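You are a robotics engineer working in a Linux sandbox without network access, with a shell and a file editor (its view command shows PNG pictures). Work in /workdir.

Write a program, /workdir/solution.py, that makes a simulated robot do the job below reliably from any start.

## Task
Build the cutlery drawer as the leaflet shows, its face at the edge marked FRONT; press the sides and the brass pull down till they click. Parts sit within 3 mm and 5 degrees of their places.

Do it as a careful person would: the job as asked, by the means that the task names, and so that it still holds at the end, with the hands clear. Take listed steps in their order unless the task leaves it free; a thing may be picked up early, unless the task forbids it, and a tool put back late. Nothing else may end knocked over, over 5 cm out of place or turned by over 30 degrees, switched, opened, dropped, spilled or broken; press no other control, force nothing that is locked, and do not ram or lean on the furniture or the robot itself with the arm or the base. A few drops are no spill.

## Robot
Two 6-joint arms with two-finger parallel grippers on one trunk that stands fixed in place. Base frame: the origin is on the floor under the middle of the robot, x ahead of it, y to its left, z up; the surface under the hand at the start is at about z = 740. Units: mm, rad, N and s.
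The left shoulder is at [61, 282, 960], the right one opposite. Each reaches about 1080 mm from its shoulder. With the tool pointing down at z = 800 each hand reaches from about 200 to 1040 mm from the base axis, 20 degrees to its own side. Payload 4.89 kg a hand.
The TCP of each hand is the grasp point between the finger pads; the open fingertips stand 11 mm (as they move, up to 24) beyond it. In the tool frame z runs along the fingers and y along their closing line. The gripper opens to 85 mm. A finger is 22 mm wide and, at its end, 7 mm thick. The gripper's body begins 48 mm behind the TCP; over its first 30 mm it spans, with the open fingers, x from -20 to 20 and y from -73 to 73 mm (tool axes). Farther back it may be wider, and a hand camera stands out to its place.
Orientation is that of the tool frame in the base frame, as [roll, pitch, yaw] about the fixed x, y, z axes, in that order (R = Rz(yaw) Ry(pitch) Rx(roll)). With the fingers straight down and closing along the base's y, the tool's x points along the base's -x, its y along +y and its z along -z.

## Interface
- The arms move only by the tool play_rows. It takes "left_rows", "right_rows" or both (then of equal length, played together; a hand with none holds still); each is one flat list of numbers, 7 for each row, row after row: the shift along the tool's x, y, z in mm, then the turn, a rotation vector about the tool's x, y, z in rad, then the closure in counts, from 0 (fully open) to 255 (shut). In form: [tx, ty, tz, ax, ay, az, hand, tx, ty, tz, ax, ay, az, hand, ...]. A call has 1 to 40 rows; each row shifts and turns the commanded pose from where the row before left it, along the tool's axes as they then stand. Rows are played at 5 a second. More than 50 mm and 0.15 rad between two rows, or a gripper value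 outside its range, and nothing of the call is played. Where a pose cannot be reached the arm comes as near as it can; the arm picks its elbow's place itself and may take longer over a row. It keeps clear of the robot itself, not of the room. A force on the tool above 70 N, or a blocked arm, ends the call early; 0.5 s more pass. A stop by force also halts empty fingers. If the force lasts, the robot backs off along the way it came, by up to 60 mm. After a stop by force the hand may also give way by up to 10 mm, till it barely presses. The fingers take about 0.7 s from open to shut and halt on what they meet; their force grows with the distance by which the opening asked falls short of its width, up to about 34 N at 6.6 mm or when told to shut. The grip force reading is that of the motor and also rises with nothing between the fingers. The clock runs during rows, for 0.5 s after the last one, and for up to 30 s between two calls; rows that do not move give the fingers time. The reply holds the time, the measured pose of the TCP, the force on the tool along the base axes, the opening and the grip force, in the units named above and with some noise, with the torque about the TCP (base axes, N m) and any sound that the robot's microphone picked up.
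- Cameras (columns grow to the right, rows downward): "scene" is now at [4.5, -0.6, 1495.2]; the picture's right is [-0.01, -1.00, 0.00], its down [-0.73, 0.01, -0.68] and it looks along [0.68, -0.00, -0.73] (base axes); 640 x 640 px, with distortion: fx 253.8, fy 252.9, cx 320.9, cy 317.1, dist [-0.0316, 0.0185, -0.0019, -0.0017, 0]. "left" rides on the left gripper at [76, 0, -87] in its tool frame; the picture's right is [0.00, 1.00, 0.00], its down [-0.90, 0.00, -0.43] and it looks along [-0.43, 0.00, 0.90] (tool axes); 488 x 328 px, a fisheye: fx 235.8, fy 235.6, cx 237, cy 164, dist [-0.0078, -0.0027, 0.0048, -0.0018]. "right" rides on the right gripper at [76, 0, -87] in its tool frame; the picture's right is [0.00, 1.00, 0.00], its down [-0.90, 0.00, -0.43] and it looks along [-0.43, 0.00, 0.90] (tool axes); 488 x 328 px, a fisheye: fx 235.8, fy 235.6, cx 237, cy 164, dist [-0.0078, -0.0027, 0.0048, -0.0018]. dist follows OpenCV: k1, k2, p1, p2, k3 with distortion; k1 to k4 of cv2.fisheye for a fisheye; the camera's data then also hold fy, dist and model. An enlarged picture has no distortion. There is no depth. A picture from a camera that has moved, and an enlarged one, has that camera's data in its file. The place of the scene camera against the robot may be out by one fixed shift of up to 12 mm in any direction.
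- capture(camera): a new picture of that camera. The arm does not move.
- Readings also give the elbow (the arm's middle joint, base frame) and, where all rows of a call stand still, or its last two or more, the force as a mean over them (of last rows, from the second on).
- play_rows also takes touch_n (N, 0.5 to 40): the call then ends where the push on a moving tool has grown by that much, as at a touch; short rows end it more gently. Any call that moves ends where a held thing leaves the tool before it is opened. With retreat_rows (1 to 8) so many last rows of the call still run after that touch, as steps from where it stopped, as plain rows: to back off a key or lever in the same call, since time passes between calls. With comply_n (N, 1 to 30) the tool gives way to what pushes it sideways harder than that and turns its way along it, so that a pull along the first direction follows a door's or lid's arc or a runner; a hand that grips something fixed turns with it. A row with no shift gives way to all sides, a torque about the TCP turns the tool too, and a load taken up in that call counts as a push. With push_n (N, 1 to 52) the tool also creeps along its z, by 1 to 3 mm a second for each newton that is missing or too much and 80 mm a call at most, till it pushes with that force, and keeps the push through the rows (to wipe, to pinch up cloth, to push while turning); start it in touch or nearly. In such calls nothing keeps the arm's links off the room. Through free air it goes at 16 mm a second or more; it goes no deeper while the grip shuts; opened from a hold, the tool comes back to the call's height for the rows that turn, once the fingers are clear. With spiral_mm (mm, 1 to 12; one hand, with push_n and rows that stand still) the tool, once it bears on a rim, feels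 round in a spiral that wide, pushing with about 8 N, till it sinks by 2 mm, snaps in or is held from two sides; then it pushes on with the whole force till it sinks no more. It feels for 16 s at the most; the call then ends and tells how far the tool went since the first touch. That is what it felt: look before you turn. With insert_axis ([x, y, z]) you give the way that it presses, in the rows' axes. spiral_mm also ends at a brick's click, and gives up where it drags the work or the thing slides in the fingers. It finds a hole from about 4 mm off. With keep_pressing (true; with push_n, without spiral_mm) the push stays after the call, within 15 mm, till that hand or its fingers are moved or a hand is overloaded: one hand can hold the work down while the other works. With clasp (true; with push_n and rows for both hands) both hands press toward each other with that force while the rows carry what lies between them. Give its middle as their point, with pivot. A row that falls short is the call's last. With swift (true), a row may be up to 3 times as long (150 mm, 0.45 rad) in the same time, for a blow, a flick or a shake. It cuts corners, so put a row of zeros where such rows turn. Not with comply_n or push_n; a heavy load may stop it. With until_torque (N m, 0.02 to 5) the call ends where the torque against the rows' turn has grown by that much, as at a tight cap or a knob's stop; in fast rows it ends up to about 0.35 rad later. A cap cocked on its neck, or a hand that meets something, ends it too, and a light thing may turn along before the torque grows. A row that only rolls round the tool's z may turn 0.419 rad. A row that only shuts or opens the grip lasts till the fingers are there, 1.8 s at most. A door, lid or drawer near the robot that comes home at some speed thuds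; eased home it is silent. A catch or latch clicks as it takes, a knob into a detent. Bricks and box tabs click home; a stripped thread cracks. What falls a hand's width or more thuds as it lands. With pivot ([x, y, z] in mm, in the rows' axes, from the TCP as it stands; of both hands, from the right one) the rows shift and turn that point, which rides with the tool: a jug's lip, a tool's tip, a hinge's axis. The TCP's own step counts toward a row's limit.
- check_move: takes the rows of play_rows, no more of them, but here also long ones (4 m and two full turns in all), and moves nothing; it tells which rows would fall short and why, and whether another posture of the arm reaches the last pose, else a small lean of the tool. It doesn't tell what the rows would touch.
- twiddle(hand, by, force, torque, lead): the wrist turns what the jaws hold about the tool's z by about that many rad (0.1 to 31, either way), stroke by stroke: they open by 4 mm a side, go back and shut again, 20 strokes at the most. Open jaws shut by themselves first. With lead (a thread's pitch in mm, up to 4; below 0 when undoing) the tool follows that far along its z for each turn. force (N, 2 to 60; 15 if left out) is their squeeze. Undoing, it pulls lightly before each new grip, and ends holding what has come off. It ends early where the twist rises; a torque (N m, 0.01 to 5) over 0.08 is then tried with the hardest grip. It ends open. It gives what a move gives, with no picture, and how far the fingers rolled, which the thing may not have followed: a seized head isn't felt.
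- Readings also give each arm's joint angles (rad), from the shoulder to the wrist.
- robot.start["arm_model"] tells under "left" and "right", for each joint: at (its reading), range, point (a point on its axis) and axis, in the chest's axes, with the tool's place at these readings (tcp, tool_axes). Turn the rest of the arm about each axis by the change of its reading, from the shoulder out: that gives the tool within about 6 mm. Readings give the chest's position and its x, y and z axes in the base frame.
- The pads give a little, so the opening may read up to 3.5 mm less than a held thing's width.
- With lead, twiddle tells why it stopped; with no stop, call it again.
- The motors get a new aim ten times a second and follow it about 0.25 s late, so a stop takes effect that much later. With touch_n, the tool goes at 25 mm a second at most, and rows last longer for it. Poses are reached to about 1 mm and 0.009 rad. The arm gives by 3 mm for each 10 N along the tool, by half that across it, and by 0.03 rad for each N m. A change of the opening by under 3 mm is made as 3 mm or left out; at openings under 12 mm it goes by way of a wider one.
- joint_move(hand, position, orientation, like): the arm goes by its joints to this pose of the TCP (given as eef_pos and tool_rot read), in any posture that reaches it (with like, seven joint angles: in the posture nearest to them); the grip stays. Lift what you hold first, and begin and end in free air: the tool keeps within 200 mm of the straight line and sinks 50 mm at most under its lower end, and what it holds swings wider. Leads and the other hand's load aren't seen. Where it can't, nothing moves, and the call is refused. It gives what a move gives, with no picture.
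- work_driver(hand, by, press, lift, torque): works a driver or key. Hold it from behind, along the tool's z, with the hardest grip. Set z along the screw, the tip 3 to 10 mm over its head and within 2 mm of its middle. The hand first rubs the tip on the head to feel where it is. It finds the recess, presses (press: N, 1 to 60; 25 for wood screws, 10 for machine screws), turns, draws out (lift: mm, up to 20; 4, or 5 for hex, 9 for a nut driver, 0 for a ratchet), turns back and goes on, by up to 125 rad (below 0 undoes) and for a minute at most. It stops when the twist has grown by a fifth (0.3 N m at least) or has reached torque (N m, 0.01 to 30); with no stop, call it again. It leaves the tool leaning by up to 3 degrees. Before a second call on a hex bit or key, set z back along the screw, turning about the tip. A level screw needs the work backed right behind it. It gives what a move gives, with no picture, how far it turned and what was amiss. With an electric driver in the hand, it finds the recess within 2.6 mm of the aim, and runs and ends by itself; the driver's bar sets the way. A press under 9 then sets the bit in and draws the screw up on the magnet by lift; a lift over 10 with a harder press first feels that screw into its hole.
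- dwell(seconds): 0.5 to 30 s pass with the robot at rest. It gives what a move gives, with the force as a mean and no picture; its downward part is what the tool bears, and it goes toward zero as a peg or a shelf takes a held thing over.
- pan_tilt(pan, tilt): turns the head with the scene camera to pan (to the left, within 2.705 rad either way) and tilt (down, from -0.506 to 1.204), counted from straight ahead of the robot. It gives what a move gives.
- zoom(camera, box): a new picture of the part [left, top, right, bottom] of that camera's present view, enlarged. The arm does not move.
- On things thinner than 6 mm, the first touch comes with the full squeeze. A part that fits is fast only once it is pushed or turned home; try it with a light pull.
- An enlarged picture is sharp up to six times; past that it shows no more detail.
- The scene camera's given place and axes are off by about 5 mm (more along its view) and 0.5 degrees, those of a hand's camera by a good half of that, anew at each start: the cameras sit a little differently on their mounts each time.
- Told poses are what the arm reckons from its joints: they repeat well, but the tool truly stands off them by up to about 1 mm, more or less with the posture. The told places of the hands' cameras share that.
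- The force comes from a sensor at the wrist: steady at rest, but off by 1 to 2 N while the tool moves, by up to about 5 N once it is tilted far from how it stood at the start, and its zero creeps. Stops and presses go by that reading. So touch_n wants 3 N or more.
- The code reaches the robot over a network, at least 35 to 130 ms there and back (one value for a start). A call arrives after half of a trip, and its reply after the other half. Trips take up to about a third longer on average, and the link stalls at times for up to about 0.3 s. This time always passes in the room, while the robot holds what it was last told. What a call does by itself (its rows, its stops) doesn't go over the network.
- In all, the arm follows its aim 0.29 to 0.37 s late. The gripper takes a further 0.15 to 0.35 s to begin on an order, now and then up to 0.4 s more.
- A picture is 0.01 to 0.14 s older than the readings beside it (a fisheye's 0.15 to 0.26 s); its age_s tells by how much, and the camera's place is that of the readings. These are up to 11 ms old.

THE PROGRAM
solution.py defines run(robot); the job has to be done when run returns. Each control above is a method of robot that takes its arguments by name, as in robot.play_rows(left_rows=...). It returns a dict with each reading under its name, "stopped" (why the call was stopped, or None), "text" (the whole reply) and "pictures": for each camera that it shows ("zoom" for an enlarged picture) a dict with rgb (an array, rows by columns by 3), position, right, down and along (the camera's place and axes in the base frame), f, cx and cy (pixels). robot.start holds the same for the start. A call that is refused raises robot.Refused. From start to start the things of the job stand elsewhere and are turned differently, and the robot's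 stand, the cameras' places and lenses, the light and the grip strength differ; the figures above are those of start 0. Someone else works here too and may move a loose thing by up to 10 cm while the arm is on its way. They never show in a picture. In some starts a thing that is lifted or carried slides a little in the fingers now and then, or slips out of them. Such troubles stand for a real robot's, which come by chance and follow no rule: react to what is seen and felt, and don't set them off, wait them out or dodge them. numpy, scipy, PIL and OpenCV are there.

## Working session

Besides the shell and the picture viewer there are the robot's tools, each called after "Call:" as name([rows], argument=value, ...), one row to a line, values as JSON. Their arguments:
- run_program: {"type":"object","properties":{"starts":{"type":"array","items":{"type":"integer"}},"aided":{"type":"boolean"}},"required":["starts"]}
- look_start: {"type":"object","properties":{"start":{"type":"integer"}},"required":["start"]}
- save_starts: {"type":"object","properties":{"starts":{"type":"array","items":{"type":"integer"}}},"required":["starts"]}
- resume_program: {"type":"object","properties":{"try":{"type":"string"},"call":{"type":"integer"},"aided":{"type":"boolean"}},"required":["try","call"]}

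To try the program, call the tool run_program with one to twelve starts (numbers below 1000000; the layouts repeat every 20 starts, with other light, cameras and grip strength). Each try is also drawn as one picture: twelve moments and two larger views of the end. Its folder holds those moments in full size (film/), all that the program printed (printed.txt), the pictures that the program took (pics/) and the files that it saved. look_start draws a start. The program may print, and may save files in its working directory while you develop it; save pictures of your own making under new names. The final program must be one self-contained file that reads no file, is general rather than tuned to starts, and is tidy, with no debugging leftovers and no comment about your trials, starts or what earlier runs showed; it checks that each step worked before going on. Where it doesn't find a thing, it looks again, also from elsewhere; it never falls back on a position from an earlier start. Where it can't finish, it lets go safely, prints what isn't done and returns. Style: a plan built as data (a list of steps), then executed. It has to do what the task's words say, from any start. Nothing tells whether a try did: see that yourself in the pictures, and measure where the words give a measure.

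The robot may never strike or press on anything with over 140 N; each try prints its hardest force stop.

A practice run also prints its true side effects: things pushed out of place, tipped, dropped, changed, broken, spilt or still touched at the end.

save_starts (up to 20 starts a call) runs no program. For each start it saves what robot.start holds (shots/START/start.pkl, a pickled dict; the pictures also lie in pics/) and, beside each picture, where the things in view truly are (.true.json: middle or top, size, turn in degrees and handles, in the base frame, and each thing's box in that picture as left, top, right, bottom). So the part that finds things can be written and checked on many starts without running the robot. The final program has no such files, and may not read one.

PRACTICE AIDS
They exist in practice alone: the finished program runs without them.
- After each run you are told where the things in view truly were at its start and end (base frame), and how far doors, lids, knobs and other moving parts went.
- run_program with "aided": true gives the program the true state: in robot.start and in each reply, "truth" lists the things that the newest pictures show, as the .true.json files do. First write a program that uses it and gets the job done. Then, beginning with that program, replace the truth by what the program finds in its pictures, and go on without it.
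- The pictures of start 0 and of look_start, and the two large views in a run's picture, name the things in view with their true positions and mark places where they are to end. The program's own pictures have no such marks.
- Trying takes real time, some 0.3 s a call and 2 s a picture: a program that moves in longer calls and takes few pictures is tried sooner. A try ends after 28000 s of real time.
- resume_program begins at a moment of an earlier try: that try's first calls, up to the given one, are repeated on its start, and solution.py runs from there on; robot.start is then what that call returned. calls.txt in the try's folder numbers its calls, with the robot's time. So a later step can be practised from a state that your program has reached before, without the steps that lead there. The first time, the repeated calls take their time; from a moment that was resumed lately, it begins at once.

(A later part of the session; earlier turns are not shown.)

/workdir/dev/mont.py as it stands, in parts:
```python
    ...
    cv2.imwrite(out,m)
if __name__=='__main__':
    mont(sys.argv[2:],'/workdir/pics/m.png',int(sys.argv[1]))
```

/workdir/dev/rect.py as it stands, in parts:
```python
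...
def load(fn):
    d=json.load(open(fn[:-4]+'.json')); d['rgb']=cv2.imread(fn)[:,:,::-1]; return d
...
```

Call:
run_program(starts=[30,31,32,33,34,35,36,37,38,39], aided=true)

```text
start 30: the program ran to its end; ended at 55 s after 38 calls; force stops 0; side effects: none; picture: runs/011_start30/film.png
truly, at the start (base frame, mm): drawer bottom middle [736.0, 31.0, 746.0], turned 93.0 degrees; inner front middle [625.0, -295.0, 784.0], turned -90.0 degrees; drawer back middle [670.0, -295.0, 784.0], turned -90.0 degrees; cross divider middle [508.0, -86.0, 762.0], turned 63.0 degrees; long divider middle [715.0, 310.0, 772.0], turned 0.0 degrees; long divider middle [715.0, 348.0, 772.0], turned 0.0 degrees; long divider middle [715.0, 386.0, 772.0], turned 0.0 degrees; short divider middle [669.0, 424.0, 772.0], turned 0.0 degrees; short divider middle [761.0, 424.0, 772.0], turned 0.0 degrees; drawer face middle [732.0, -295.0, 797.0], turned -90.0 degrees; top till middle [864.0, -386.0, 751.0], turned -105.0 degrees; left drawer side middle [715.0, 269.0, 779.0], turned -90.0 degrees; right drawer side middle [715.0, 225.0, 779.0], turned -90.0 degrees; edge pull middle [973.0, 335.0, 748.0], turned -147.0 degrees
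truly, at the end (base frame, mm): drawer bottom middle [736.0, 31.0, 746.0], turned 93.0 degrees; inner front middle [625.0, -295.0, 784.0], turned -90.0 degrees; drawer back middle [670.0, -295.0, 784.0], turned -90.0 degrees; cross divider middle [508.0, -86.0, 762.0], turned 63.0 degrees; long divider middle [715.0, 310.0, 772.0], turned 0.0 degrees; long divider middle [715.0, 348.0, 772.0], turned 0.0 degrees; long divider middle [715.0, 386.0, 772.0], turned 0.0 degrees; short divider middle [669.0, 424.0, 772.0], turned 0.0 degrees; short divider middle [761.0, 424.0, 772.0], turned 0.0 degrees; drawer face middle [732.0, -295.0, 797.0], turned -90.0 degrees; top till middle [864.0, -386.0, 751.0], turned -105.0 degrees; left drawer side middle [715.0, 269.0, 779.0], turned -90.0 degrees; right drawer side middle [715.0, 225.0, 779.0], turned -90.0 degrees; edge pull middle [973.0, 335.0, 748.0], turned -147.0 degrees

start 31: the program ran to its end; ended at 55 s after 38 calls; force stops 0; side effects: none; picture: runs/011_start31/film.png
truly, at the start (base frame, mm): drawer bottom middle [701.0, 65.0, 746.0], turned -83.0 degrees; inner front middle [625.0, -245.0, 784.0], turned -90.0 degrees; drawer back middle [670.0, -245.0, 784.0], turned -90.0 degrees; cross divider middle [516.0, -213.0, 762.0], turned -130.0 degrees; long divider middle [715.0, 360.0, 772.0], turned 0.0 degrees; long divider middle [715.0, 398.0, 772.0], turned 0.0 degrees; long divider middle [715.0, 436.0, 772.0], turned 0.0 degrees; short divider middle [669.0, 474.0, 772.0], turned 0.0 degrees; short divider middle [761.0, 474.0, 772.0], turned 0.0 degrees; drawer face middle [732.0, -245.0, 797.0], turned -90.0 degrees; top till middle [961.0, -244.0, 751.0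], turned -86.0 degrees; left drawer side middle [715.0, 319.0, 779.0], turned -90.0 degrees; right drawer side middle [715.0, 275.0, 779.0], turned -90.0 degrees; edge pull middle [968.0, 450.0, 748.0], turned -26.0 degrees
truly, at the end (base frame, mm): drawer bottom middle [701.0, 65.0, 746.0], turned -83.0 degrees; inner front middle [625.0, -245.0, 784.0], turned -90.0 degrees; drawer back middle [670.0, -245.0, 784.0], turned -90.0 degrees; cross divider middle [516.0, -213.0, 762.0], turned -130.0 degrees; long divider middle [715.0, 360.0, 772.0], turned 0.0 degrees; long divider middle [715.0, 398.0, 772.0], turned 0.0 degrees; long divider middle [715.0, 436.0, 772.0], turned 0.0 degrees; short divider middle [669.0, 474.0, 772.0], turned 0.0 degrees; short divider middle [761.0, 474.0, 772.0], turned 0.0 degrees; drawer face middle [732.0, -245.0, 797.0], turned -90.0 degrees; top till middle [961.0, -244.0, 751.0], turned -86.0 degrees; left drawer side middle [715.0, 319.0, 779.0], turned -90.0 degrees; right drawer side middle [715.0, 275.0, 779.0], turned -90.0 degrees; edge pull middle [968.0, 450.0, 748.0], turned -26.0 degrees

start 32: the program ran to its end; ended at 55 s after 38 calls; force stops 0; side effects: none; picture: runs/011_start32/film.png
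truly, at the start (base frame, mm): drawer bottom middle [629.0, -112.0, 746.0], turned 178.0 degrees; inner front middle [625.0, -445.0, 784.0], turned -90.0 degrees; drawer back middle [670.0, -445.0, 784.0], turned -90.0 degrees; cross divider middle [519.0, -386.0, 762.0], turned 58.0 degrees; long divider middle [715.0, 160.0, 772.0], turned 0.0 degrees; long divider middle [715.0, 198.0, 772.0], turned 0.0 degrees; long divider middle [715.0, 236.0, 772.0], turned 0.0 degrees; short divider middle [669.0, 274.0, 772.0], turned 0.0 degrees; short divider middle [761.0, 274.0, 772.0], turned 0.0 degrees; drawer face middle [732.0, -445.0, 797.0], turned -90.0 degrees; top till middle [883.0, -400.0, 751.0], turned 91.0 degrees; left drawer side middle [715.0, 119.0, 779.0], turned -90.0 degrees; right drawer side middle [715.0, 75.0, 779.0], turned -90.0 degrees; edge pull middle [840.0, 349.0, 748.0], turned -9.0 degrees
truly, at the end (base frame, mm): drawer bottom middle [629.0, -112.0, 746.0], turned 178.0 degrees; inner front middle [625.0, -445.0, 784.0], turned -90.0 degrees; drawer back middle [670.0, -445.0, 784.0], turned -90.0 degrees; cross divider middle [519.0, -386.0, 762.0], turned 58.0 degrees; long divider middle [715.0, 160.0, 772.0], turned 0.0 degrees; long divider middle [715.0, 198.0, 772.0], turned 0.0 degrees; long divider middle [715.0, 236.0, 772.0], turned 0.0 degrees; short divider middle [669.0, 274.0, 772.0], turned 0.0 degrees; short divider middle [761.0, 274.0, 772.0], turned 0.0 degrees; drawer face middle [732.0, -445.0, 797.0], turned -90.0 degrees; top till middle [883.0, -400.0, 751.0], turned 91.0 degrees; left drawer side middle [715.0, 119.0, 779.0], turned -90.0 degrees; right drawer side middle [715.0, 75.0, 779.0], turned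 -90.0 degrees; edge pull middle [840.0, 349.0, 748.0], turned -9.0 degrees

start 33: the program ran to its end; ended at 54 s after 38 calls; force stops 0; side effects: none; picture: runs/011_start33/film.png
truly, at the start (base frame, mm): drawer bottom middle [804.0, -12.0, 746.0], turned 84.0 degrees; inner front middle [775.0, -345.0, 784.0], turned -90.0 degrees; drawer back middle [820.0, -345.0, 784.0], turned -90.0 degrees; cross divider middle [651.0, -299.0, 762.0], turned -62.0 degrees; long divider middle [865.0, 260.0, 772.0], turned 0.0 degrees; long divider middle [865.0, 298.0, 772.0], turned 0.0 degrees; long divider middle [865.0, 336.0, 772.0], turned 0.0 degrees; short divider middle [819.0, 374.0, 772.0], turned 0.0 degrees; short divider middle [911.0, 374.0, 772.0], turned 0.0 degrees; drawer face middle [882.0, -345.0, 797.0], turned -90.0 degrees; top till middle [1017.0, -411.0, 751.0], turned 64.0 degrees; left drawer side middle [865.0, 219.0, 779.0], turned -90.0 degrees; right drawer side middle [865.0, 175.0, 779.0], turned -90.0 degrees; edge pull middle [950.0, 460.0, 748.0], turned -65.0 degrees
truly, at the end (base frame, mm): drawer bottom middle [804.0, -12.0, 746.0], turned 84.0 degrees; inner front middle [775.0, -345.0, 784.0], turned -90.0 degrees; drawer back middle [820.0, -345.0, 784.0], turned -90.0 degrees; cross divider middle [651.0, -299.0, 762.0], turned -62.0 degrees; long divider middle [865.0, 260.0, 772.0], turned 0.0 degrees; long divider middle [865.0, 298.0, 772.0], turned 0.0 degrees; long divider middle [865.0, 336.0, 772.0], turned 0.0 degrees; short divider middle [819.0, 374.0, 772.0], turned 0.0 degrees; short divider middle [911.0, 374.0, 772.0], turned 0.0 degrees; drawer face middle [882.0,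 -345.0, 797.0], turned -90.0 degrees; top till middle [1017.0, -411.0, 751.0], turned 64.0 degrees; left drawer side middle [865.0, 219.0, 779.0], turned -90.0 degrees; right drawer side middle [865.0, 175.0, 779.0], turned -90.0 degrees; edge pull middle [950.0, 460.0, 748.0], turned -65.0 degrees

start 34: the program ran to its end; ended at 53 s after 38 calls; force stops 0; side effects: none; picture: runs/011_start34/film.png
truly, at the start (base frame, mm): drawer bottom middle [754.0, -78.0, 746.0], turned -95.0 degrees; inner front middle [725.0, -395.0, 784.0], turned -90.0 degrees; drawer back middle [770.0, -395.0, 784.0], turned -90.0 degrees; cross divider middle [611.0, -333.0, 746.0], turned 103.0 degrees; long divider middle [815.0, 210.0, 772.0], turned 0.0 degrees; long divider middle [815.0, 248.0, 772.0], turned 0.0 degrees; long divider middle [815.0, 286.0, 772.0], turned 0.0 degrees; short divider middle [769.0, 324.0, 772.0], turned 0.0 degrees; short divider middle [861.0, 324.0, 772.0], turned 0.0 degrees; drawer face middle [832.0, -395.0, 797.0], turned -90.0 degrees; top till middle [928.0, -401.0, 751.0], turned -81.0 degrees; left drawer side middle [815.0, 169.0, 779.0], turned -90.0 degrees; right drawer side middle [815.0, 125.0, 779.0], turned -90.0 degrees; edge pull middle [1039.0, 317.0, 748.0], turned -20.0 degrees
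truly, at the end (base frame, mm): drawer bottom middle [754.0, -78.0, 746.0], turned -95.0 degrees; inner front middle [725.0, -395.0, 784.0], turned -90.0 degrees; drawer back middle [770.0, -395.0, 784.0], turned -90.0 degrees; cross divider middle [611.0, -333.0, 746.0], turned 103.0 degrees; long divider middle [815.0, 210.0, 772.0], turned 0.0 degrees; long divider middle [815.0, 248.0, 772.0], turned 0.0 degrees; long divider middle [815.0, 286.0, 772.0], turned 0.0 degrees; short divider middle [769.0, 324.0, 772.0], turned 0.0 degrees; short divider middle [861.0, 324.0, 772.0], turned 0.0 degrees; drawer face middle [832.0, -395.0, 797.0], turned -90.0 degrees; top till middle [928.0, -401.0, 751.0], turned -81.0 degrees; left drawer side middle [815.0, 169.0, 779.0], turned -90.0 degrees; right drawer side middle [815.0, 125.0, 779.0], turned -90.0 degrees; edge pull middle [1039.0, 317.0, 748.0], turned -20.0 degrees

start 35: the program ran to its end; ended at 56 s after 38 calls; force stops 0; side effects: none; picture: runs/011_start35/film.png
truly, at the start (base frame, mm): drawer bottom middle [783.0, -29.0, 746.0], turned -100.0 degrees; inner front middle [725.0, -345.0, 784.0], turned -90.0 degrees; drawer back middle [770.0, -345.0, 784.0], turned -90.0 degrees; cross divider middle [617.0, -324.0, 762.0], turned -93.0 degrees; long divider middle [815.0, 260.0, 772.0], turned 0.0 degrees; long divider middle [815.0, 298.0, 772.0], turned 0.0 degrees; long divider middle [815.0, 336.0, 772.0], turned 0.0 degrees; short divider middle [769.0, 374.0, 772.0], turned 0.0 degrees; short divider middle [861.0, 374.0, 772.0], turned 0.0 degrees; drawer face middle [832.0, -345.0, 797.0], turned -90.0 degrees; top till middle [986.0, -425.0, 751.0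], turned 53.0 degrees; left drawer side middle [815.0, 219.0, 779.0], turned -90.0 degrees; right drawer side middle [815.0, 175.0, 779.0], turned -90.0 degrees; edge pull middle [635.0, 302.0, 748.0], turned -104.0 degrees
truly, at the end (base frame, mm): drawer bottom middle [783.0, -29.0, 746.0], turned -100.0 degrees; inner front middle [725.0, -345.0, 784.0], turned -90.0 degrees; drawer back middle [770.0, -345.0, 784.0], turned -90.0 degrees; cross divider middle [617.0, -324.0, 762.0], turned -93.0 degrees; long divider middle [815.0, 260.0, 772.0], turned 0.0 degrees; long divider middle [815.0, 298.0, 772.0], turned 0.0 degrees; long divider middle [815.0, 336.0, 772.0], turned 0.0 degrees; short divider middle [769.0, 374.0, 772.0], turned 0.0 degrees; short divider middle [861.0, 374.0, 772.0], turned 0.0 degrees; drawer face middle [832.0, -345.0, 797.0], turned -90.0 degrees; top till middle [986.0, -425.0, 751.0], turned 53.0 degrees; left drawer side middle [815.0, 219.0, 779.0], turned -90.0 degrees; right drawer side middle [815.0, 175.0, 779.0], turned -90.0 degrees; edge pull middle [635.0, 302.0, 748.0], turned -104.0 degrees

start 36: the program ran to its end; ended at 52 s after 38 calls; force stops 0; side effects: none; picture: runs/011_start36/film.png
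truly, at the start (base frame, mm): drawer bottom middle [708.0, -55.0, 746.0], turned -87.0 degrees; inner front middle [625.0, -395.0, 784.0], turned -90.0 degrees; drawer back middle [670.0, -395.0, 784.0], turned -90.0 degrees; cross divider middle [580.0, -395.0, 772.0], turned -90.0 degrees; long divider middle [715.0, 210.0, 772.0], turned 0.0 degrees; long divider middle [715.0, 248.0, 772.0], turned 0.0 degrees; long divider middle [715.0, 286.0, 772.0], turned 0.0 degrees; short divider middle [669.0, 324.0, 772.0], turned 0.0 degrees; short divider middle [761.0, 324.0, 772.0], turned 0.0 degrees; drawer face middle [732.0, -395.0, 797.0], turned -90.0 degrees; top till middle [838.0, -354.0, 751.0], turned -110.0 degrees; left drawer side middle [715.0, 169.0, 779.0], turned -90.0 degrees; right drawer side middle [715.0, 125.0, 779.0], turned -90.0 degrees; edge pull middle [775.0, 401.0, 748.0], turned 86.0 degrees
truly, at the end (base frame, mm): drawer bottom middle [708.0, -55.0, 746.0], turned -87.0 degrees; inner front middle [625.0, -395.0, 784.0], turned -90.0 degrees; drawer back middle [670.0, -395.0, 784.0], turned -90.0 degrees; cross divider middle [580.0, -395.0, 772.0], turned -90.0 degrees; long divider middle [715.0, 210.0, 772.0], turned 0.0 degrees; long divider middle [715.0, 248.0, 772.0], turned 0.0 degrees; long divider middle [715.0, 286.0, 772.0], turned 0.0 degrees; short divider middle [669.0, 324.0, 772.0], turned 0.0 degrees; short divider middle [761.0, 324.0, 772.0], turned 0.0 degrees; drawer face middle [732.0, -395.0, 797.0], turned -90.0 degrees; top till middle [838.0, -354.0, 751.0], turned -110.0 degrees; left drawer side middle [715.0, 169.0, 779.0], turned -90.0 degrees; right drawer side middle [715.0, 125.0, 779.0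], turned -90.0 degrees; edge pull middle [775.0, 401.0, 748.0], turned 86.0 degrees

start 37: the program ran to its end; ended at 53 s after 38 calls; force stops 0; side effects: none; picture: runs/011_start37/film.png
truly, at the start (base frame, mm): drawer bottom middle [806.0, 4.0, 746.0], turned 93.0 degrees; inner front middle [725.0, -345.0, 784.0], turned -90.0 degrees; drawer back middle [770.0, -345.0, 784.0], turned -90.0 degrees; cross divider middle [787.0, -172.0, 762.0], turned -179.0 degrees; long divider middle [815.0, 260.0, 772.0], turned 0.0 degrees; long divider middle [815.0, 298.0, 772.0], turned 0.0 degrees; long divider middle [815.0, 336.0, 772.0], turned 0.0 degrees; short divider middle [769.0, 374.0, 772.0], turned 0.0 degrees; short divider middle [861.0, 374.0, 772.0], turned 0.0 degrees; drawer face middle [832.0, -345.0, 797.0], turned -90.0 degrees; top till middle [1002.0, -367.0, 751.0], turned -158.0 degrees; left drawer side middle [815.0, 219.0, 779.0], turned -90.0 degrees; right drawer side middle [815.0, 175.0, 779.0], turned -90.0 degrees; edge pull middle [1100.0, 312.0, 748.0], turned -172.0 degrees
truly, at the end (base frame, mm): drawer bottom middle [806.0, 4.0, 746.0], turned 93.0 degrees; inner front middle [725.0, -345.0, 784.0], turned -90.0 degrees; drawer back middle [770.0, -345.0, 784.0], turned -90.0 degrees; cross divider middle [787.0, -172.0, 762.0], turned -179.0 degrees; long divider middle [815.0, 260.0, 772.0], turned 0.0 degrees; long divider middle [815.0, 298.0, 772.0], turned 0.0 degrees; long divider middle [815.0, 336.0, 772.0], turned 0.0 degrees; short divider middle [769.0, 374.0, 772.0], turned 0.0 degrees; short divider middle [861.0, 374.0, 772.0], turned 0.0 degrees; drawer face middle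 [832.0, -345.0, 797.0], turned -90.0 degrees; top till middle [1002.0, -367.0, 751.0], turned -158.0 degrees; left drawer side middle [815.0, 219.0, 779.0], turned -90.0 degrees; right drawer side middle [815.0, 175.0, 779.0], turned -90.0 degrees; edge pull middle [1100.0, 312.0, 748.0], turned -172.0 degrees

start 38: the program ran to its end; ended at 53 s after 38 calls; force stops 0; side effects: none; picture: runs/011_start38/film.png
truly, at the start (base frame, mm): drawer bottom middle [673.0, 20.0, 746.0], turned -3.0 degrees; inner front middle [625.0, -295.0, 784.0], turned -90.0 degrees; drawer back middle [670.0, -295.0, 784.0], turned -90.0 degrees; cross divider middle [477.0, -164.0, 762.0], turned -101.0 degrees; long divider middle [715.0, 310.0, 772.0], turned 0.0 degrees; long divider middle [715.0, 348.0, 772.0], turned 0.0 degrees; long divider middle [715.0, 386.0, 772.0], turned 0.0 degrees; short divider middle [669.0, 424.0, 772.0], turned 0.0 degrees; short divider middle [761.0, 424.0, 772.0], turned 0.0 degrees; drawer face middle [732.0, -295.0, 797.0], turned -90.0 degrees; top till middle [956.0, -303.0, 751.0], turned 133.0 degrees; left drawer side middle [715.0, 269.0, 779.0], turned -90.0 degrees; right drawer side middle [715.0, 225.0, 779.0], turned -90.0 degrees; edge pull middle [877.0, 378.0, 748.0], turned -34.0 degrees
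truly, at the end (base frame, mm): drawer bottom middle [673.0, 20.0, 746.0], turned -3.0 degrees; inner front middle [625.0, -295.0, 784.0], turned -90.0 degrees; drawer back middle [670.0, -295.0, 784.0], turned -90.0 degrees; cross divider middle [477.0, -164.0, 762.0], turned -101.0 degrees; long divider middle [715.0, 310.0, 772.0], turned 0.0 degrees; long divider middle [715.0, 348.0, 772.0], turned 0.0 degrees; long divider middle [715.0, 386.0, 772.0], turned 0.0 degrees; short divider middle [669.0, 424.0, 772.0], turned 0.0 degrees; short divider middle [761.0, 424.0, 772.0], turned 0.0 degrees; drawer face middle [732.0, -295.0, 797.0], turned -90.0 degrees; top till middle [956.0, -303.0, 751.0], turned 133.0 degrees; left drawer side middle [715.0, 269.0, 779.0], turned -90.0 degrees; right drawer side middle [715.0, 225.0, 779.0], turned -90.0 degrees; edge pull middle [877.0, 378.0, 748.0], turned -34.0 degrees

start 39: the program ran to its end; ended at 55 s after 38 calls; force stops 0; side effects: none; picture: runs/011_start39/film.png
truly, at the start (base frame, mm): drawer bottom middle [733.0, 29.0, 746.0], turned -175.0 degrees; inner front middle [625.0, -295.0, 784.0], turned -90.0 degrees; drawer back middle [670.0, -295.0, 784.0], turned -90.0 degrees; cross divider middle [518.0, -118.0, 762.0], turned -121.0 degrees; long divider middle [715.0, 310.0, 772.0], turned 0.0 degrees; long divider middle [715.0, 348.0, 772.0], turned 0.0 degrees; long divider middle [715.0, 386.0, 772.0], turned 0.0 degrees; short divider middle [669.0, 424.0, 772.0], turned 0.0 degrees; short divider middle [761.0, 424.0, 772.0], turned 0.0 degrees; drawer face middle [732.0, -295.0, 797.0], turned -90.0 degrees; top till middle [926.0, -271.0, 751.0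], turned 26.0 degrees; left drawer side middle [715.0, 269.0, 779.0], turned -90.0 degrees; right drawer side middle [715.0, 225.0, 779.0], turned -90.0 degrees; edge pull middle [958.0, 444.0, 748.0], turned 11.0 degrees
truly, at the end (base frame, mm): drawer bottom middle [733.0, 29.0, 746.0], turned -175.0 degrees; inner front middle [625.0, -295.0, 784.0], turned -90.0 degrees; drawer back middle [670.0, -295.0, 784.0], turned -90.0 degrees; cross divider middle [518.0, -118.0, 762.0], turned -121.0 degrees; long divider middle [715.0, 310.0, 772.0], turned 0.0 degrees; long divider middle [715.0, 348.0, 772.0], turned 0.0 degrees; long divider middle [715.0, 386.0, 772.0], turned 0.0 degrees; short divider middle [669.0, 424.0, 772.0], turned 0.0 degrees; short divider middle [761.0, 424.0, 772.0], turned 0.0 degrees; drawer face middle [732.0, -295.0, 797.0], turned -90.0 degrees; top till middle [926.0, -271.0, 751.0], turned 26.0 degrees; left drawer side middle [715.0, 269.0, 779.0], turned -90.0 degrees; right drawer side middle [715.0, 225.0, 779.0], turned -90.0 degrees; edge pull middle [958.0, 444.0, 748.0], turned 11.0 degrees
```

```bash
cd /workdir; mkdir -p data; for r in runs/01[01]_start*; do s=${r##*start}; cp $r/data.pkl data/$s.pkl; cat $r/printed.txt | head -3; done | sort | uniq -c | head; du -sh data; cat > dev/dump.py <<'EOF'
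import sys,pickle,cv2,numpy as np
def mont(ims,names,out,cols,W=None):
    H=max(i.shape[0] for i in ims); Wd=max(i.shape[1] for i in ims)
    o=[]
    for f,i in zip(names,ims):
        c=np.zeros((H,Wd,3),np.uint8); c[:i.shape[0],:i.shape[1]]=i[:,:,::-1]
        cv2.putText(c,str(f),(3,14),0,0.45,(0,255,0),1); o.append(c)
    while len(o)%cols: o.append(np.zeros_like(o[0]))
    m=np.vstack([np.hstack(o[i:i+cols]) for i in range(0,len(o),cols)])
    if W: m=cv2.resize(m,None,fx=W/m.shape[1],fy=W/m.shape[1],interpolation=cv2.INTER_AREA)
    cv2.imwrite(out,m)
if __name__=='__main__':
    cols=int(sys.argv[1]); ims=[];names=[]
    for a in sys.argv[2:]:
        s,t=a.split(':'); d=pickle.load(open(f'/workdir/data/{s}.pkl','rb'))
        for sh in d['shots']:
            if any(sh['tag']==x or (x.endswith('*') and sh['tag'].startswith(x[:-1])) for x in t.split(',')):
                ims.append(sh['pic']['rgb']); names.append(f"{s} {sh['cam']} {sh['tag']}")
    mont(ims,names,'/workdir/pics/m.png',cols)
EOF
python3 dev/dump.py 3 '20:tile*' '26:tile*'
```

```text
265M	data
```

View /workdir/pics/m.png

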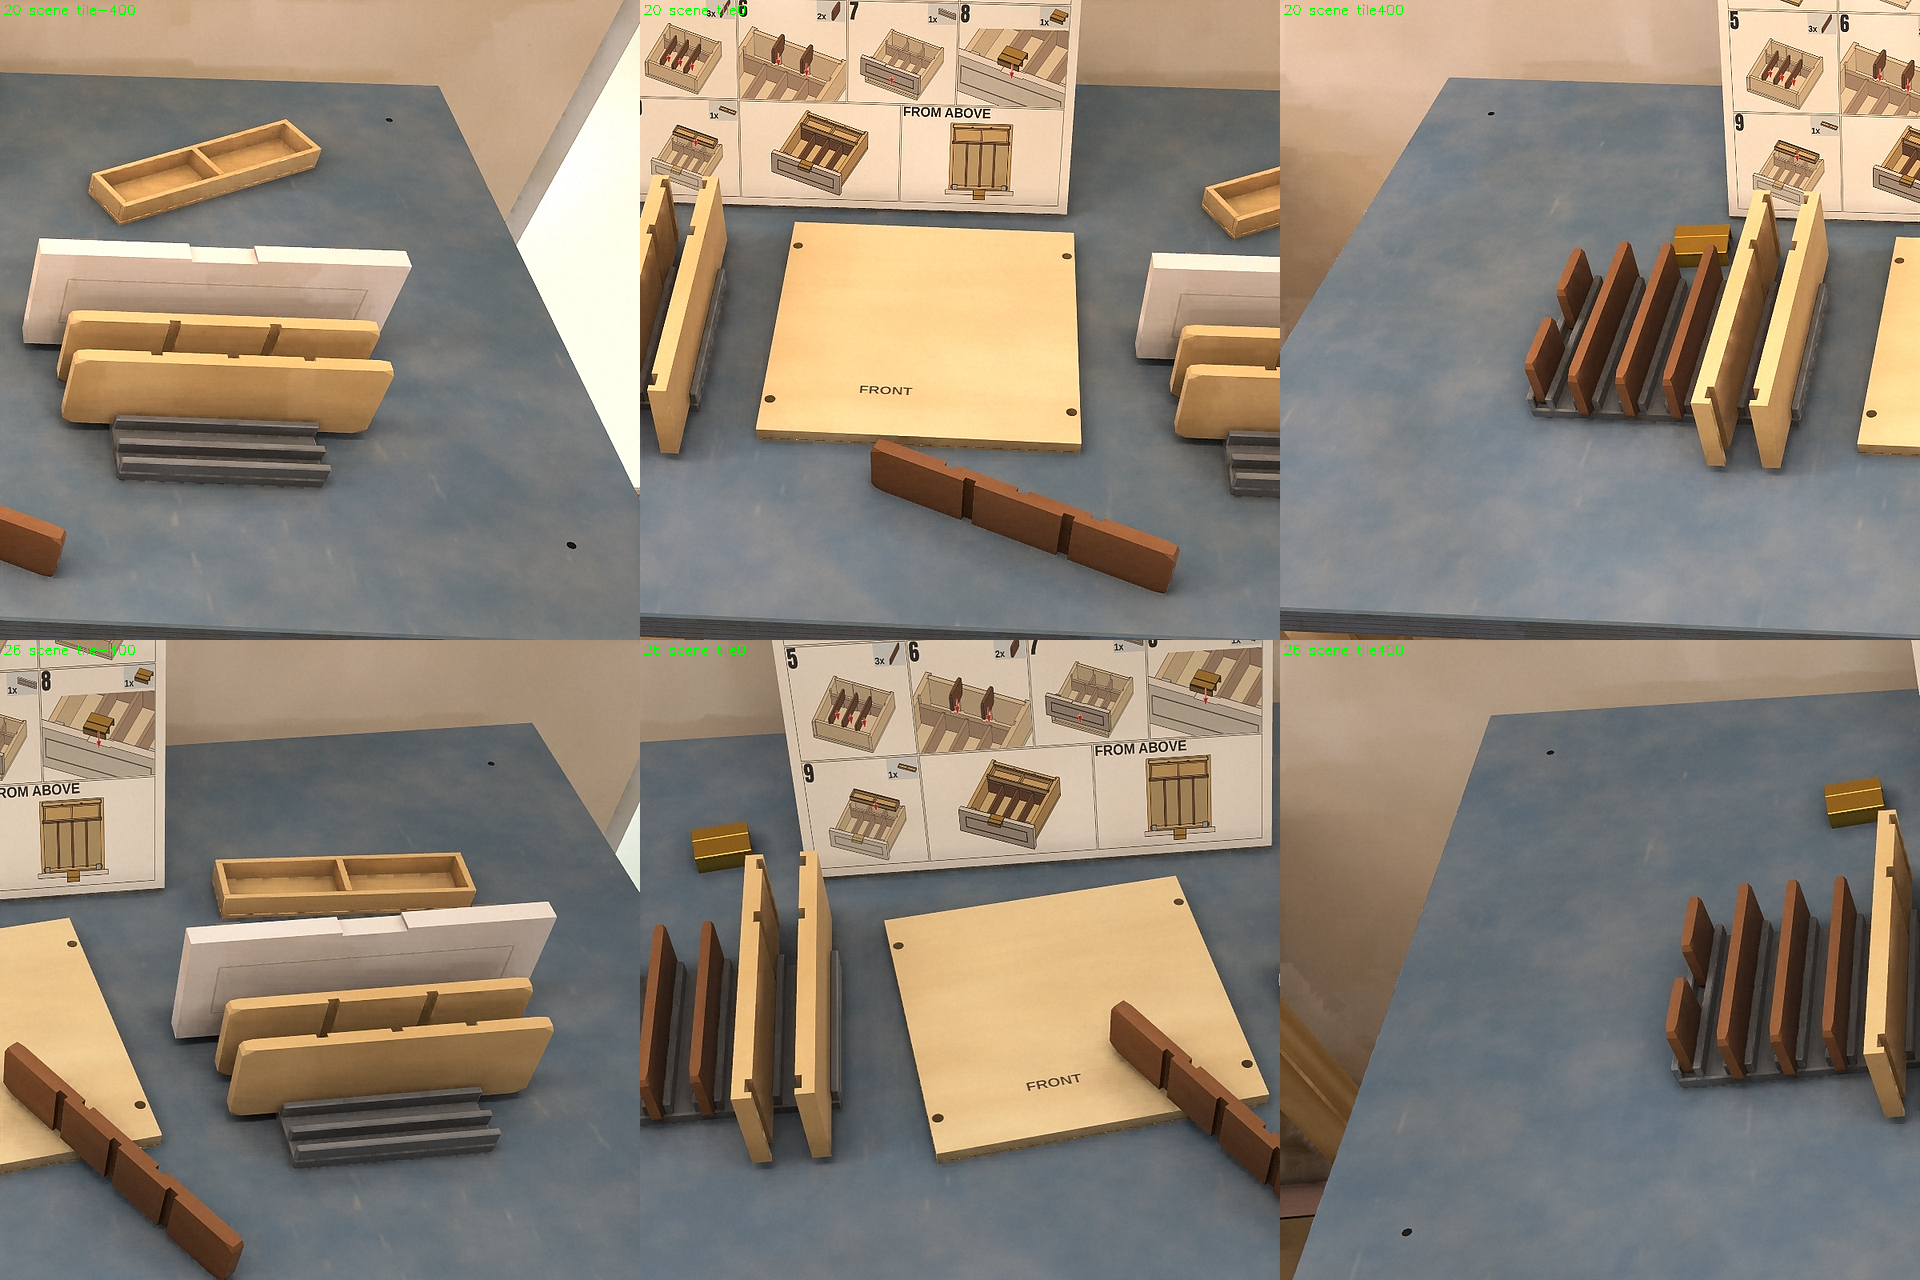

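```bash
cd /workdir; python3 dev/dump.py 4 '20:sides,dividers,edge pull,boards,boards2,top till,cross divider,drawer face,bottom0,bottom1'
```

```text
(no output)
```

View /workdir/pics/m.png

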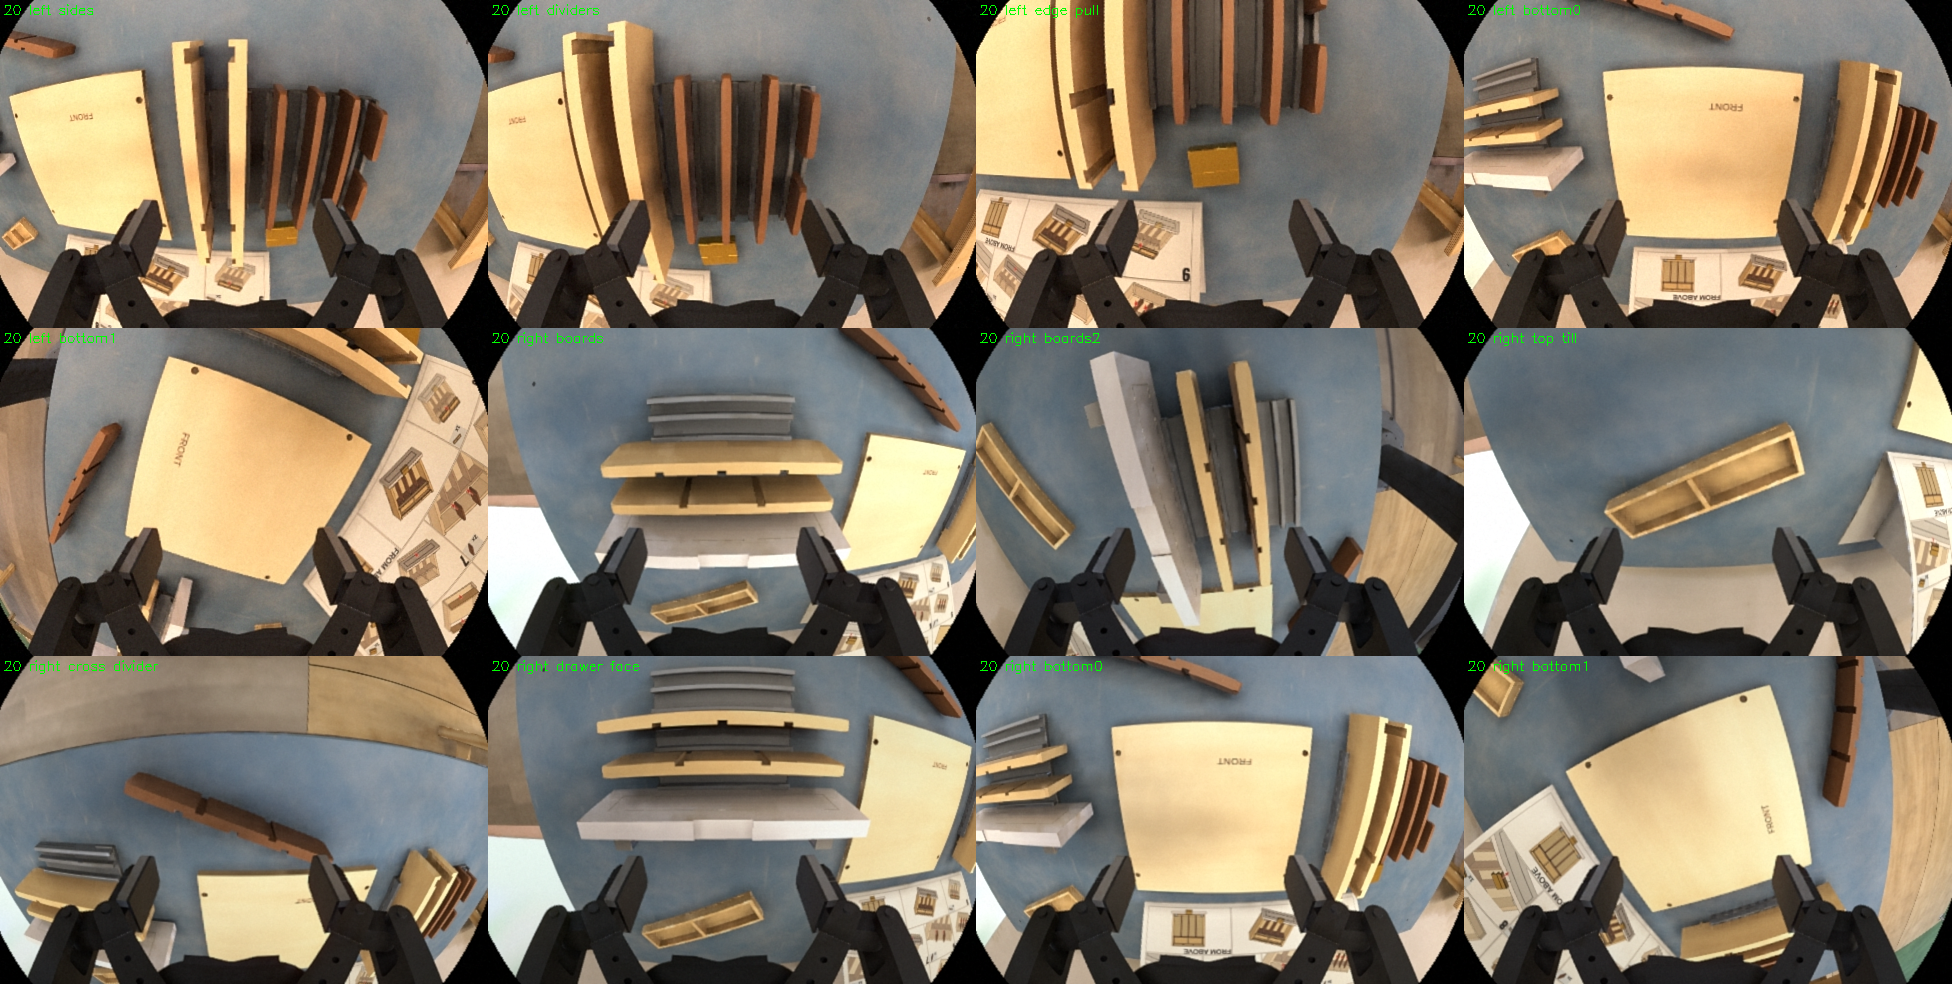

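```bash
cd /workdir; python3 - <<'EOF'
import sys; sys.path.insert(0,'dev')
from dump import *
ims=[];n=[]
for s in range(20,40):
    d=pickle.load(open(f'data/{s}.pkl','rb'))
    for sh in d['shots']:
        if sh['tag']=='edge pull_z':
            ims.append(cv2.resize(sh['pic']['rgb'][44:444,44:444],(280,280),interpolation=cv2.INTER_AREA)); n.append(f"{s} {[t['yaw'] for t in d['truth'] if t['name']=='edge pull']}")
mont(ims,n,'pics/m.png',5)
EOF
```

```text
(no output)
```

View /workdir/pics/m.png

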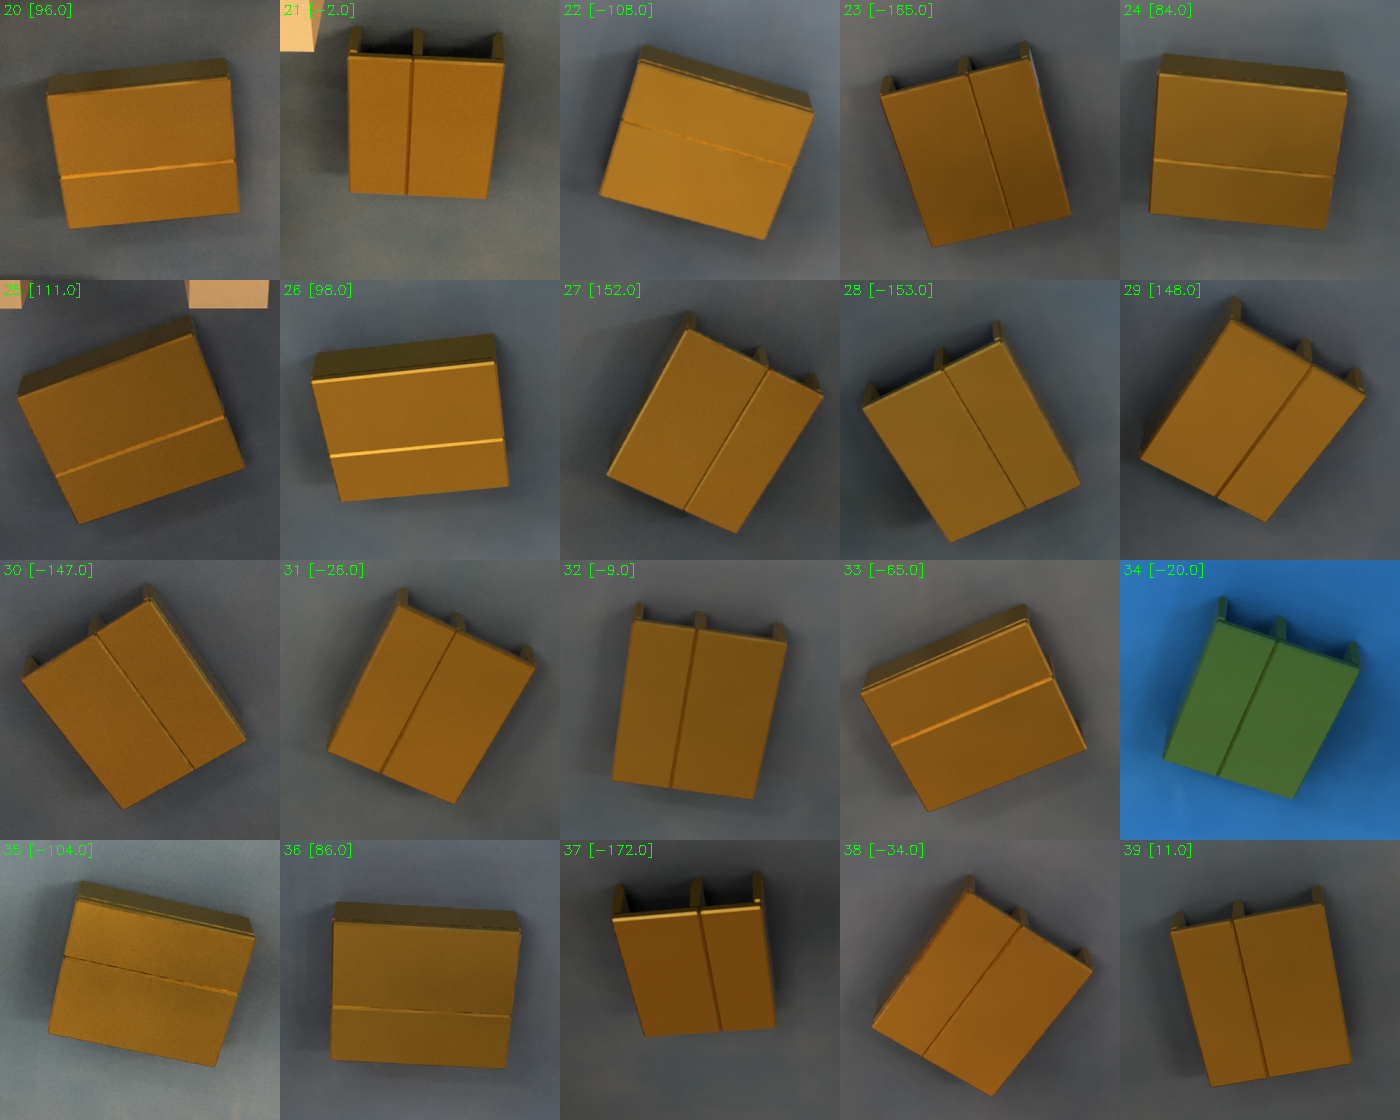

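```bash
cd /workdir; python3 dev/dump.py 3 '22:dividers_z,boards2_z' '27:dividers_z,boards2_z' '36:boards2_z' '34:boards2_z'; ls runs/00[2-8]*/pics/*zoom.png | wc -l
```

```text
45
```

View /workdir/pics/m.png

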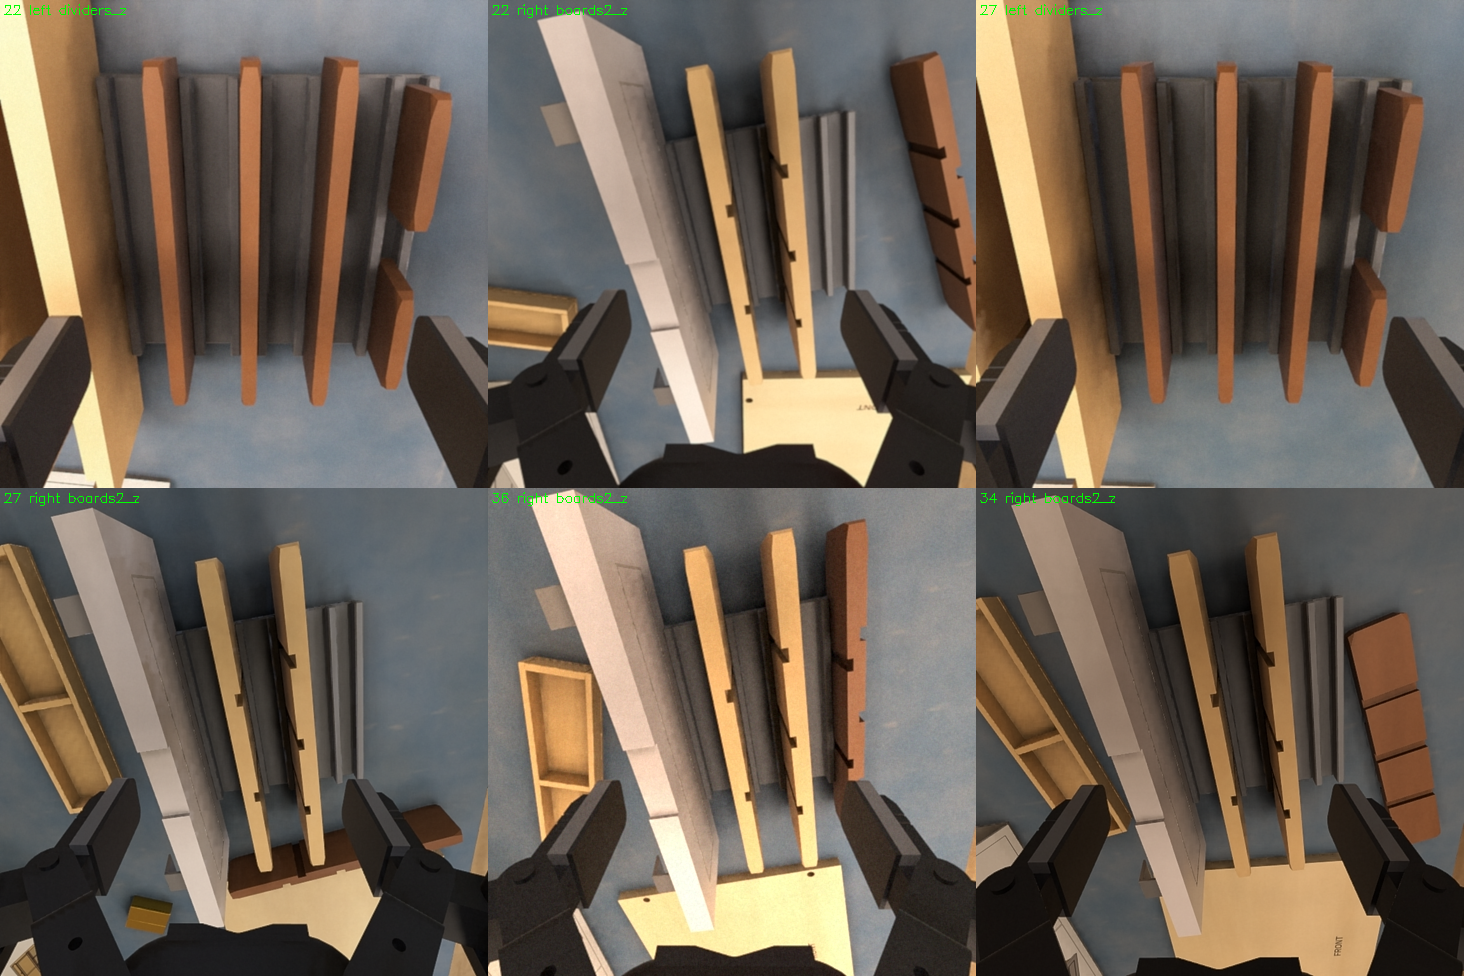

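```bash
cd /workdir; python3 - <<'EOF'
import pickle,numpy as np
d=pickle.load(open('data/20.pkl','rb'))
for sh in d['shots'][:8]:
    print(sh['tag'],{k:(v if k!='rgb' else v.shape) for k,v in sh['pic'].items()})
print(d['start'].keys())
EOF
ls runs/00[2-8]*/pics/*zoom.png | tr '\n' ' ' | sed 's/runs\///g; s/\/pics//g; s/_zoom.png//g'
```

```text
scene {'position': array([-5.0000e-01,  4.3000e+00,  1.4884e+03]), 'right': array([ 4.860e-02, -9.988e-01,  1.000e-04]), 'down': array([-0.7786, -0.0379, -0.6264]), 'along': array([ 0.6257,  0.0304, -0.7795]), 'f': 334.8, 'cx': 320.9, 'cy': 317.1, 'fy': 333.5, 'dist': array([-0.0316,  0.0185, -0.0019, -0.0017,  0.    ]), 'model': 'radial', 'age_s': 0.037, 'rgb': (640, 640, 3)}
tile-400 {'position': array([-4.0000e-01,  4.1000e+00,  1.4884e+03]), 'right': array([ 0.0486, -0.9988,  0.    ]), 'down': array([-0.7786, -0.0379, -0.6264]), 'along': array([ 0.6256,  0.0305, -0.7795]), 'f': 1254.6, 'cx': -202.1, 'cy': 528.6, 'age_s': 0.05, 'rgb': (640, 640, 3)}
tile0 {'position': array([-4.0000e-01,  4.1000e+00,  1.4884e+03]), 'right': array([ 4.860e-02, -9.988e-01, -1.000e-04]), 'down': array([-0.7786, -0.0378, -0.6264]), 'along': array([ 0.6257,  0.0305, -0.7795]), 'f': 1263.2, 'cx': 269.3, 'cy': 544.9, 'age_s': 0.03, 'rgb': (640, 640, 3)}
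tile400 {'position': array([-5.0000e-01,  4.2000e+00,  1.4884e+03]), 'right': array([ 0.0486, -0.9988,  0.    ]), 'down': array([-0.7786, -0.0379, -0.6264]), 'along': array([ 0.6257,  0.0304, -0.7795]), 'f': 1261.3, 'cx': 730.5, 'cy': 559.5, 'age_s': 0.047, 'rgb': (640, 640, 3)}
sides {'position': array([ 680.5,  272.7, 1001.2]), 'right': array([-0.0025,  0.9998, -0.0207]), 'down': array([0.8571, 0.0128, 0.515 ]), 'along': array([ 0.5151, -0.0164, -0.8569]), 'f': 235.8, 'cx': 237.0, 'cy': 164.0, 'fy': 235.6, 'dist': array([-0.0078, -0.0027,  0.0048, -0.0018]), 'model': 'fisheye', 'age_s': 0.171, 'rgb': (328, 488, 3)}
dividers {'position': array([716.2, 348.5, 979.5]), 'right': array([-0.004 ,  1.    , -0.0063]), 'down': array([0.9025, 0.0063, 0.4308]), 'along': array([ 0.4308, -0.0041, -0.9025]), 'f': 235.8, 'cx': 237.0, 'cy': 164.0, 'fy': 235.6, 'dist': array([-0.0078, -0.0027,  0.0048, -0.0018]), 'model': 'fisheye', 'age_s': 0.162, 'rgb': (328, 488, 3)}
dividers_z {'position': array([716.2, 348.5, 979.5]), 'right': array([-0.004 ,  1.    , -0.0062]), 'down': array([0.9024, 0.0062, 0.4309]), 'along': array([ 0.4309, -0.0039, -0.9024]), 'f': 442.2, 'cx': 243.8, 'cy': 243.8, 'age_s': 0.188, 'rgb': (488, 488, 3)}
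edge pull {'position': array([852.6, 338.1, 974. ]), 'right': array([-0.0034,  1.    , -0.0059]), 'down': array([0.9025, 0.0057, 0.4307]), 'along': array([ 0.4307, -0.0039, -0.9025]), 'f': 235.8, 'cx': 237.0, 'cy': 164.0, 'fy': 235.6, 'dist': array([-0.0078, -0.0027,  0.0048, -0.0018]), 'model': 'fisheye', 'age_s': 0.178, 'rgb': (328, 488, 3)}
dict_keys(['stopped', 'text', 'time_s', 'left_eef_pos', 'left_tool_rot', 'left_force', 'left_moment', 'left_gripper_width', 'left_grasp_force', 'left_joint angles', 'left_elbow', 'right_eef_pos', 'right_tool_rot', 'right_force', 'right_moment', 'right_gripper_width', 'right_grasp_force', 'right_joint angles', 'right_elbow', 'chest position', 'chest axes', 'head pan, tilt', 'truth', 'arm_model'])
002_start0/001 002_start0/002 002_start0/003 002_start0/004 002_start0/005 002_start0/006 002_start0/007 003_start0/004 003_start0/005 003_start0/006 003_start0/008 003_start0/009 003_start0/010 003_start0/011 004_start0/006 004_start0/007 004_start0/008 004_start0/009 004_start0/010 004_start0/011 004_start0/016 004_start0/020 004_start0/025 004_start0/026 004_start0/027 004_start0/028 004_start0/031 004_start0/037 004_start0/038 004_start0/040 004_start0/041 004_start0/044 004_start0/045 004_start0/050 004_start0/055 004_start0/058 005_start0/014 005_start0/015 005_start0/016 005_start0/017 005_start0/021 005_start0/048 005_start0/051 005_start0/053 005_start0/058 
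```

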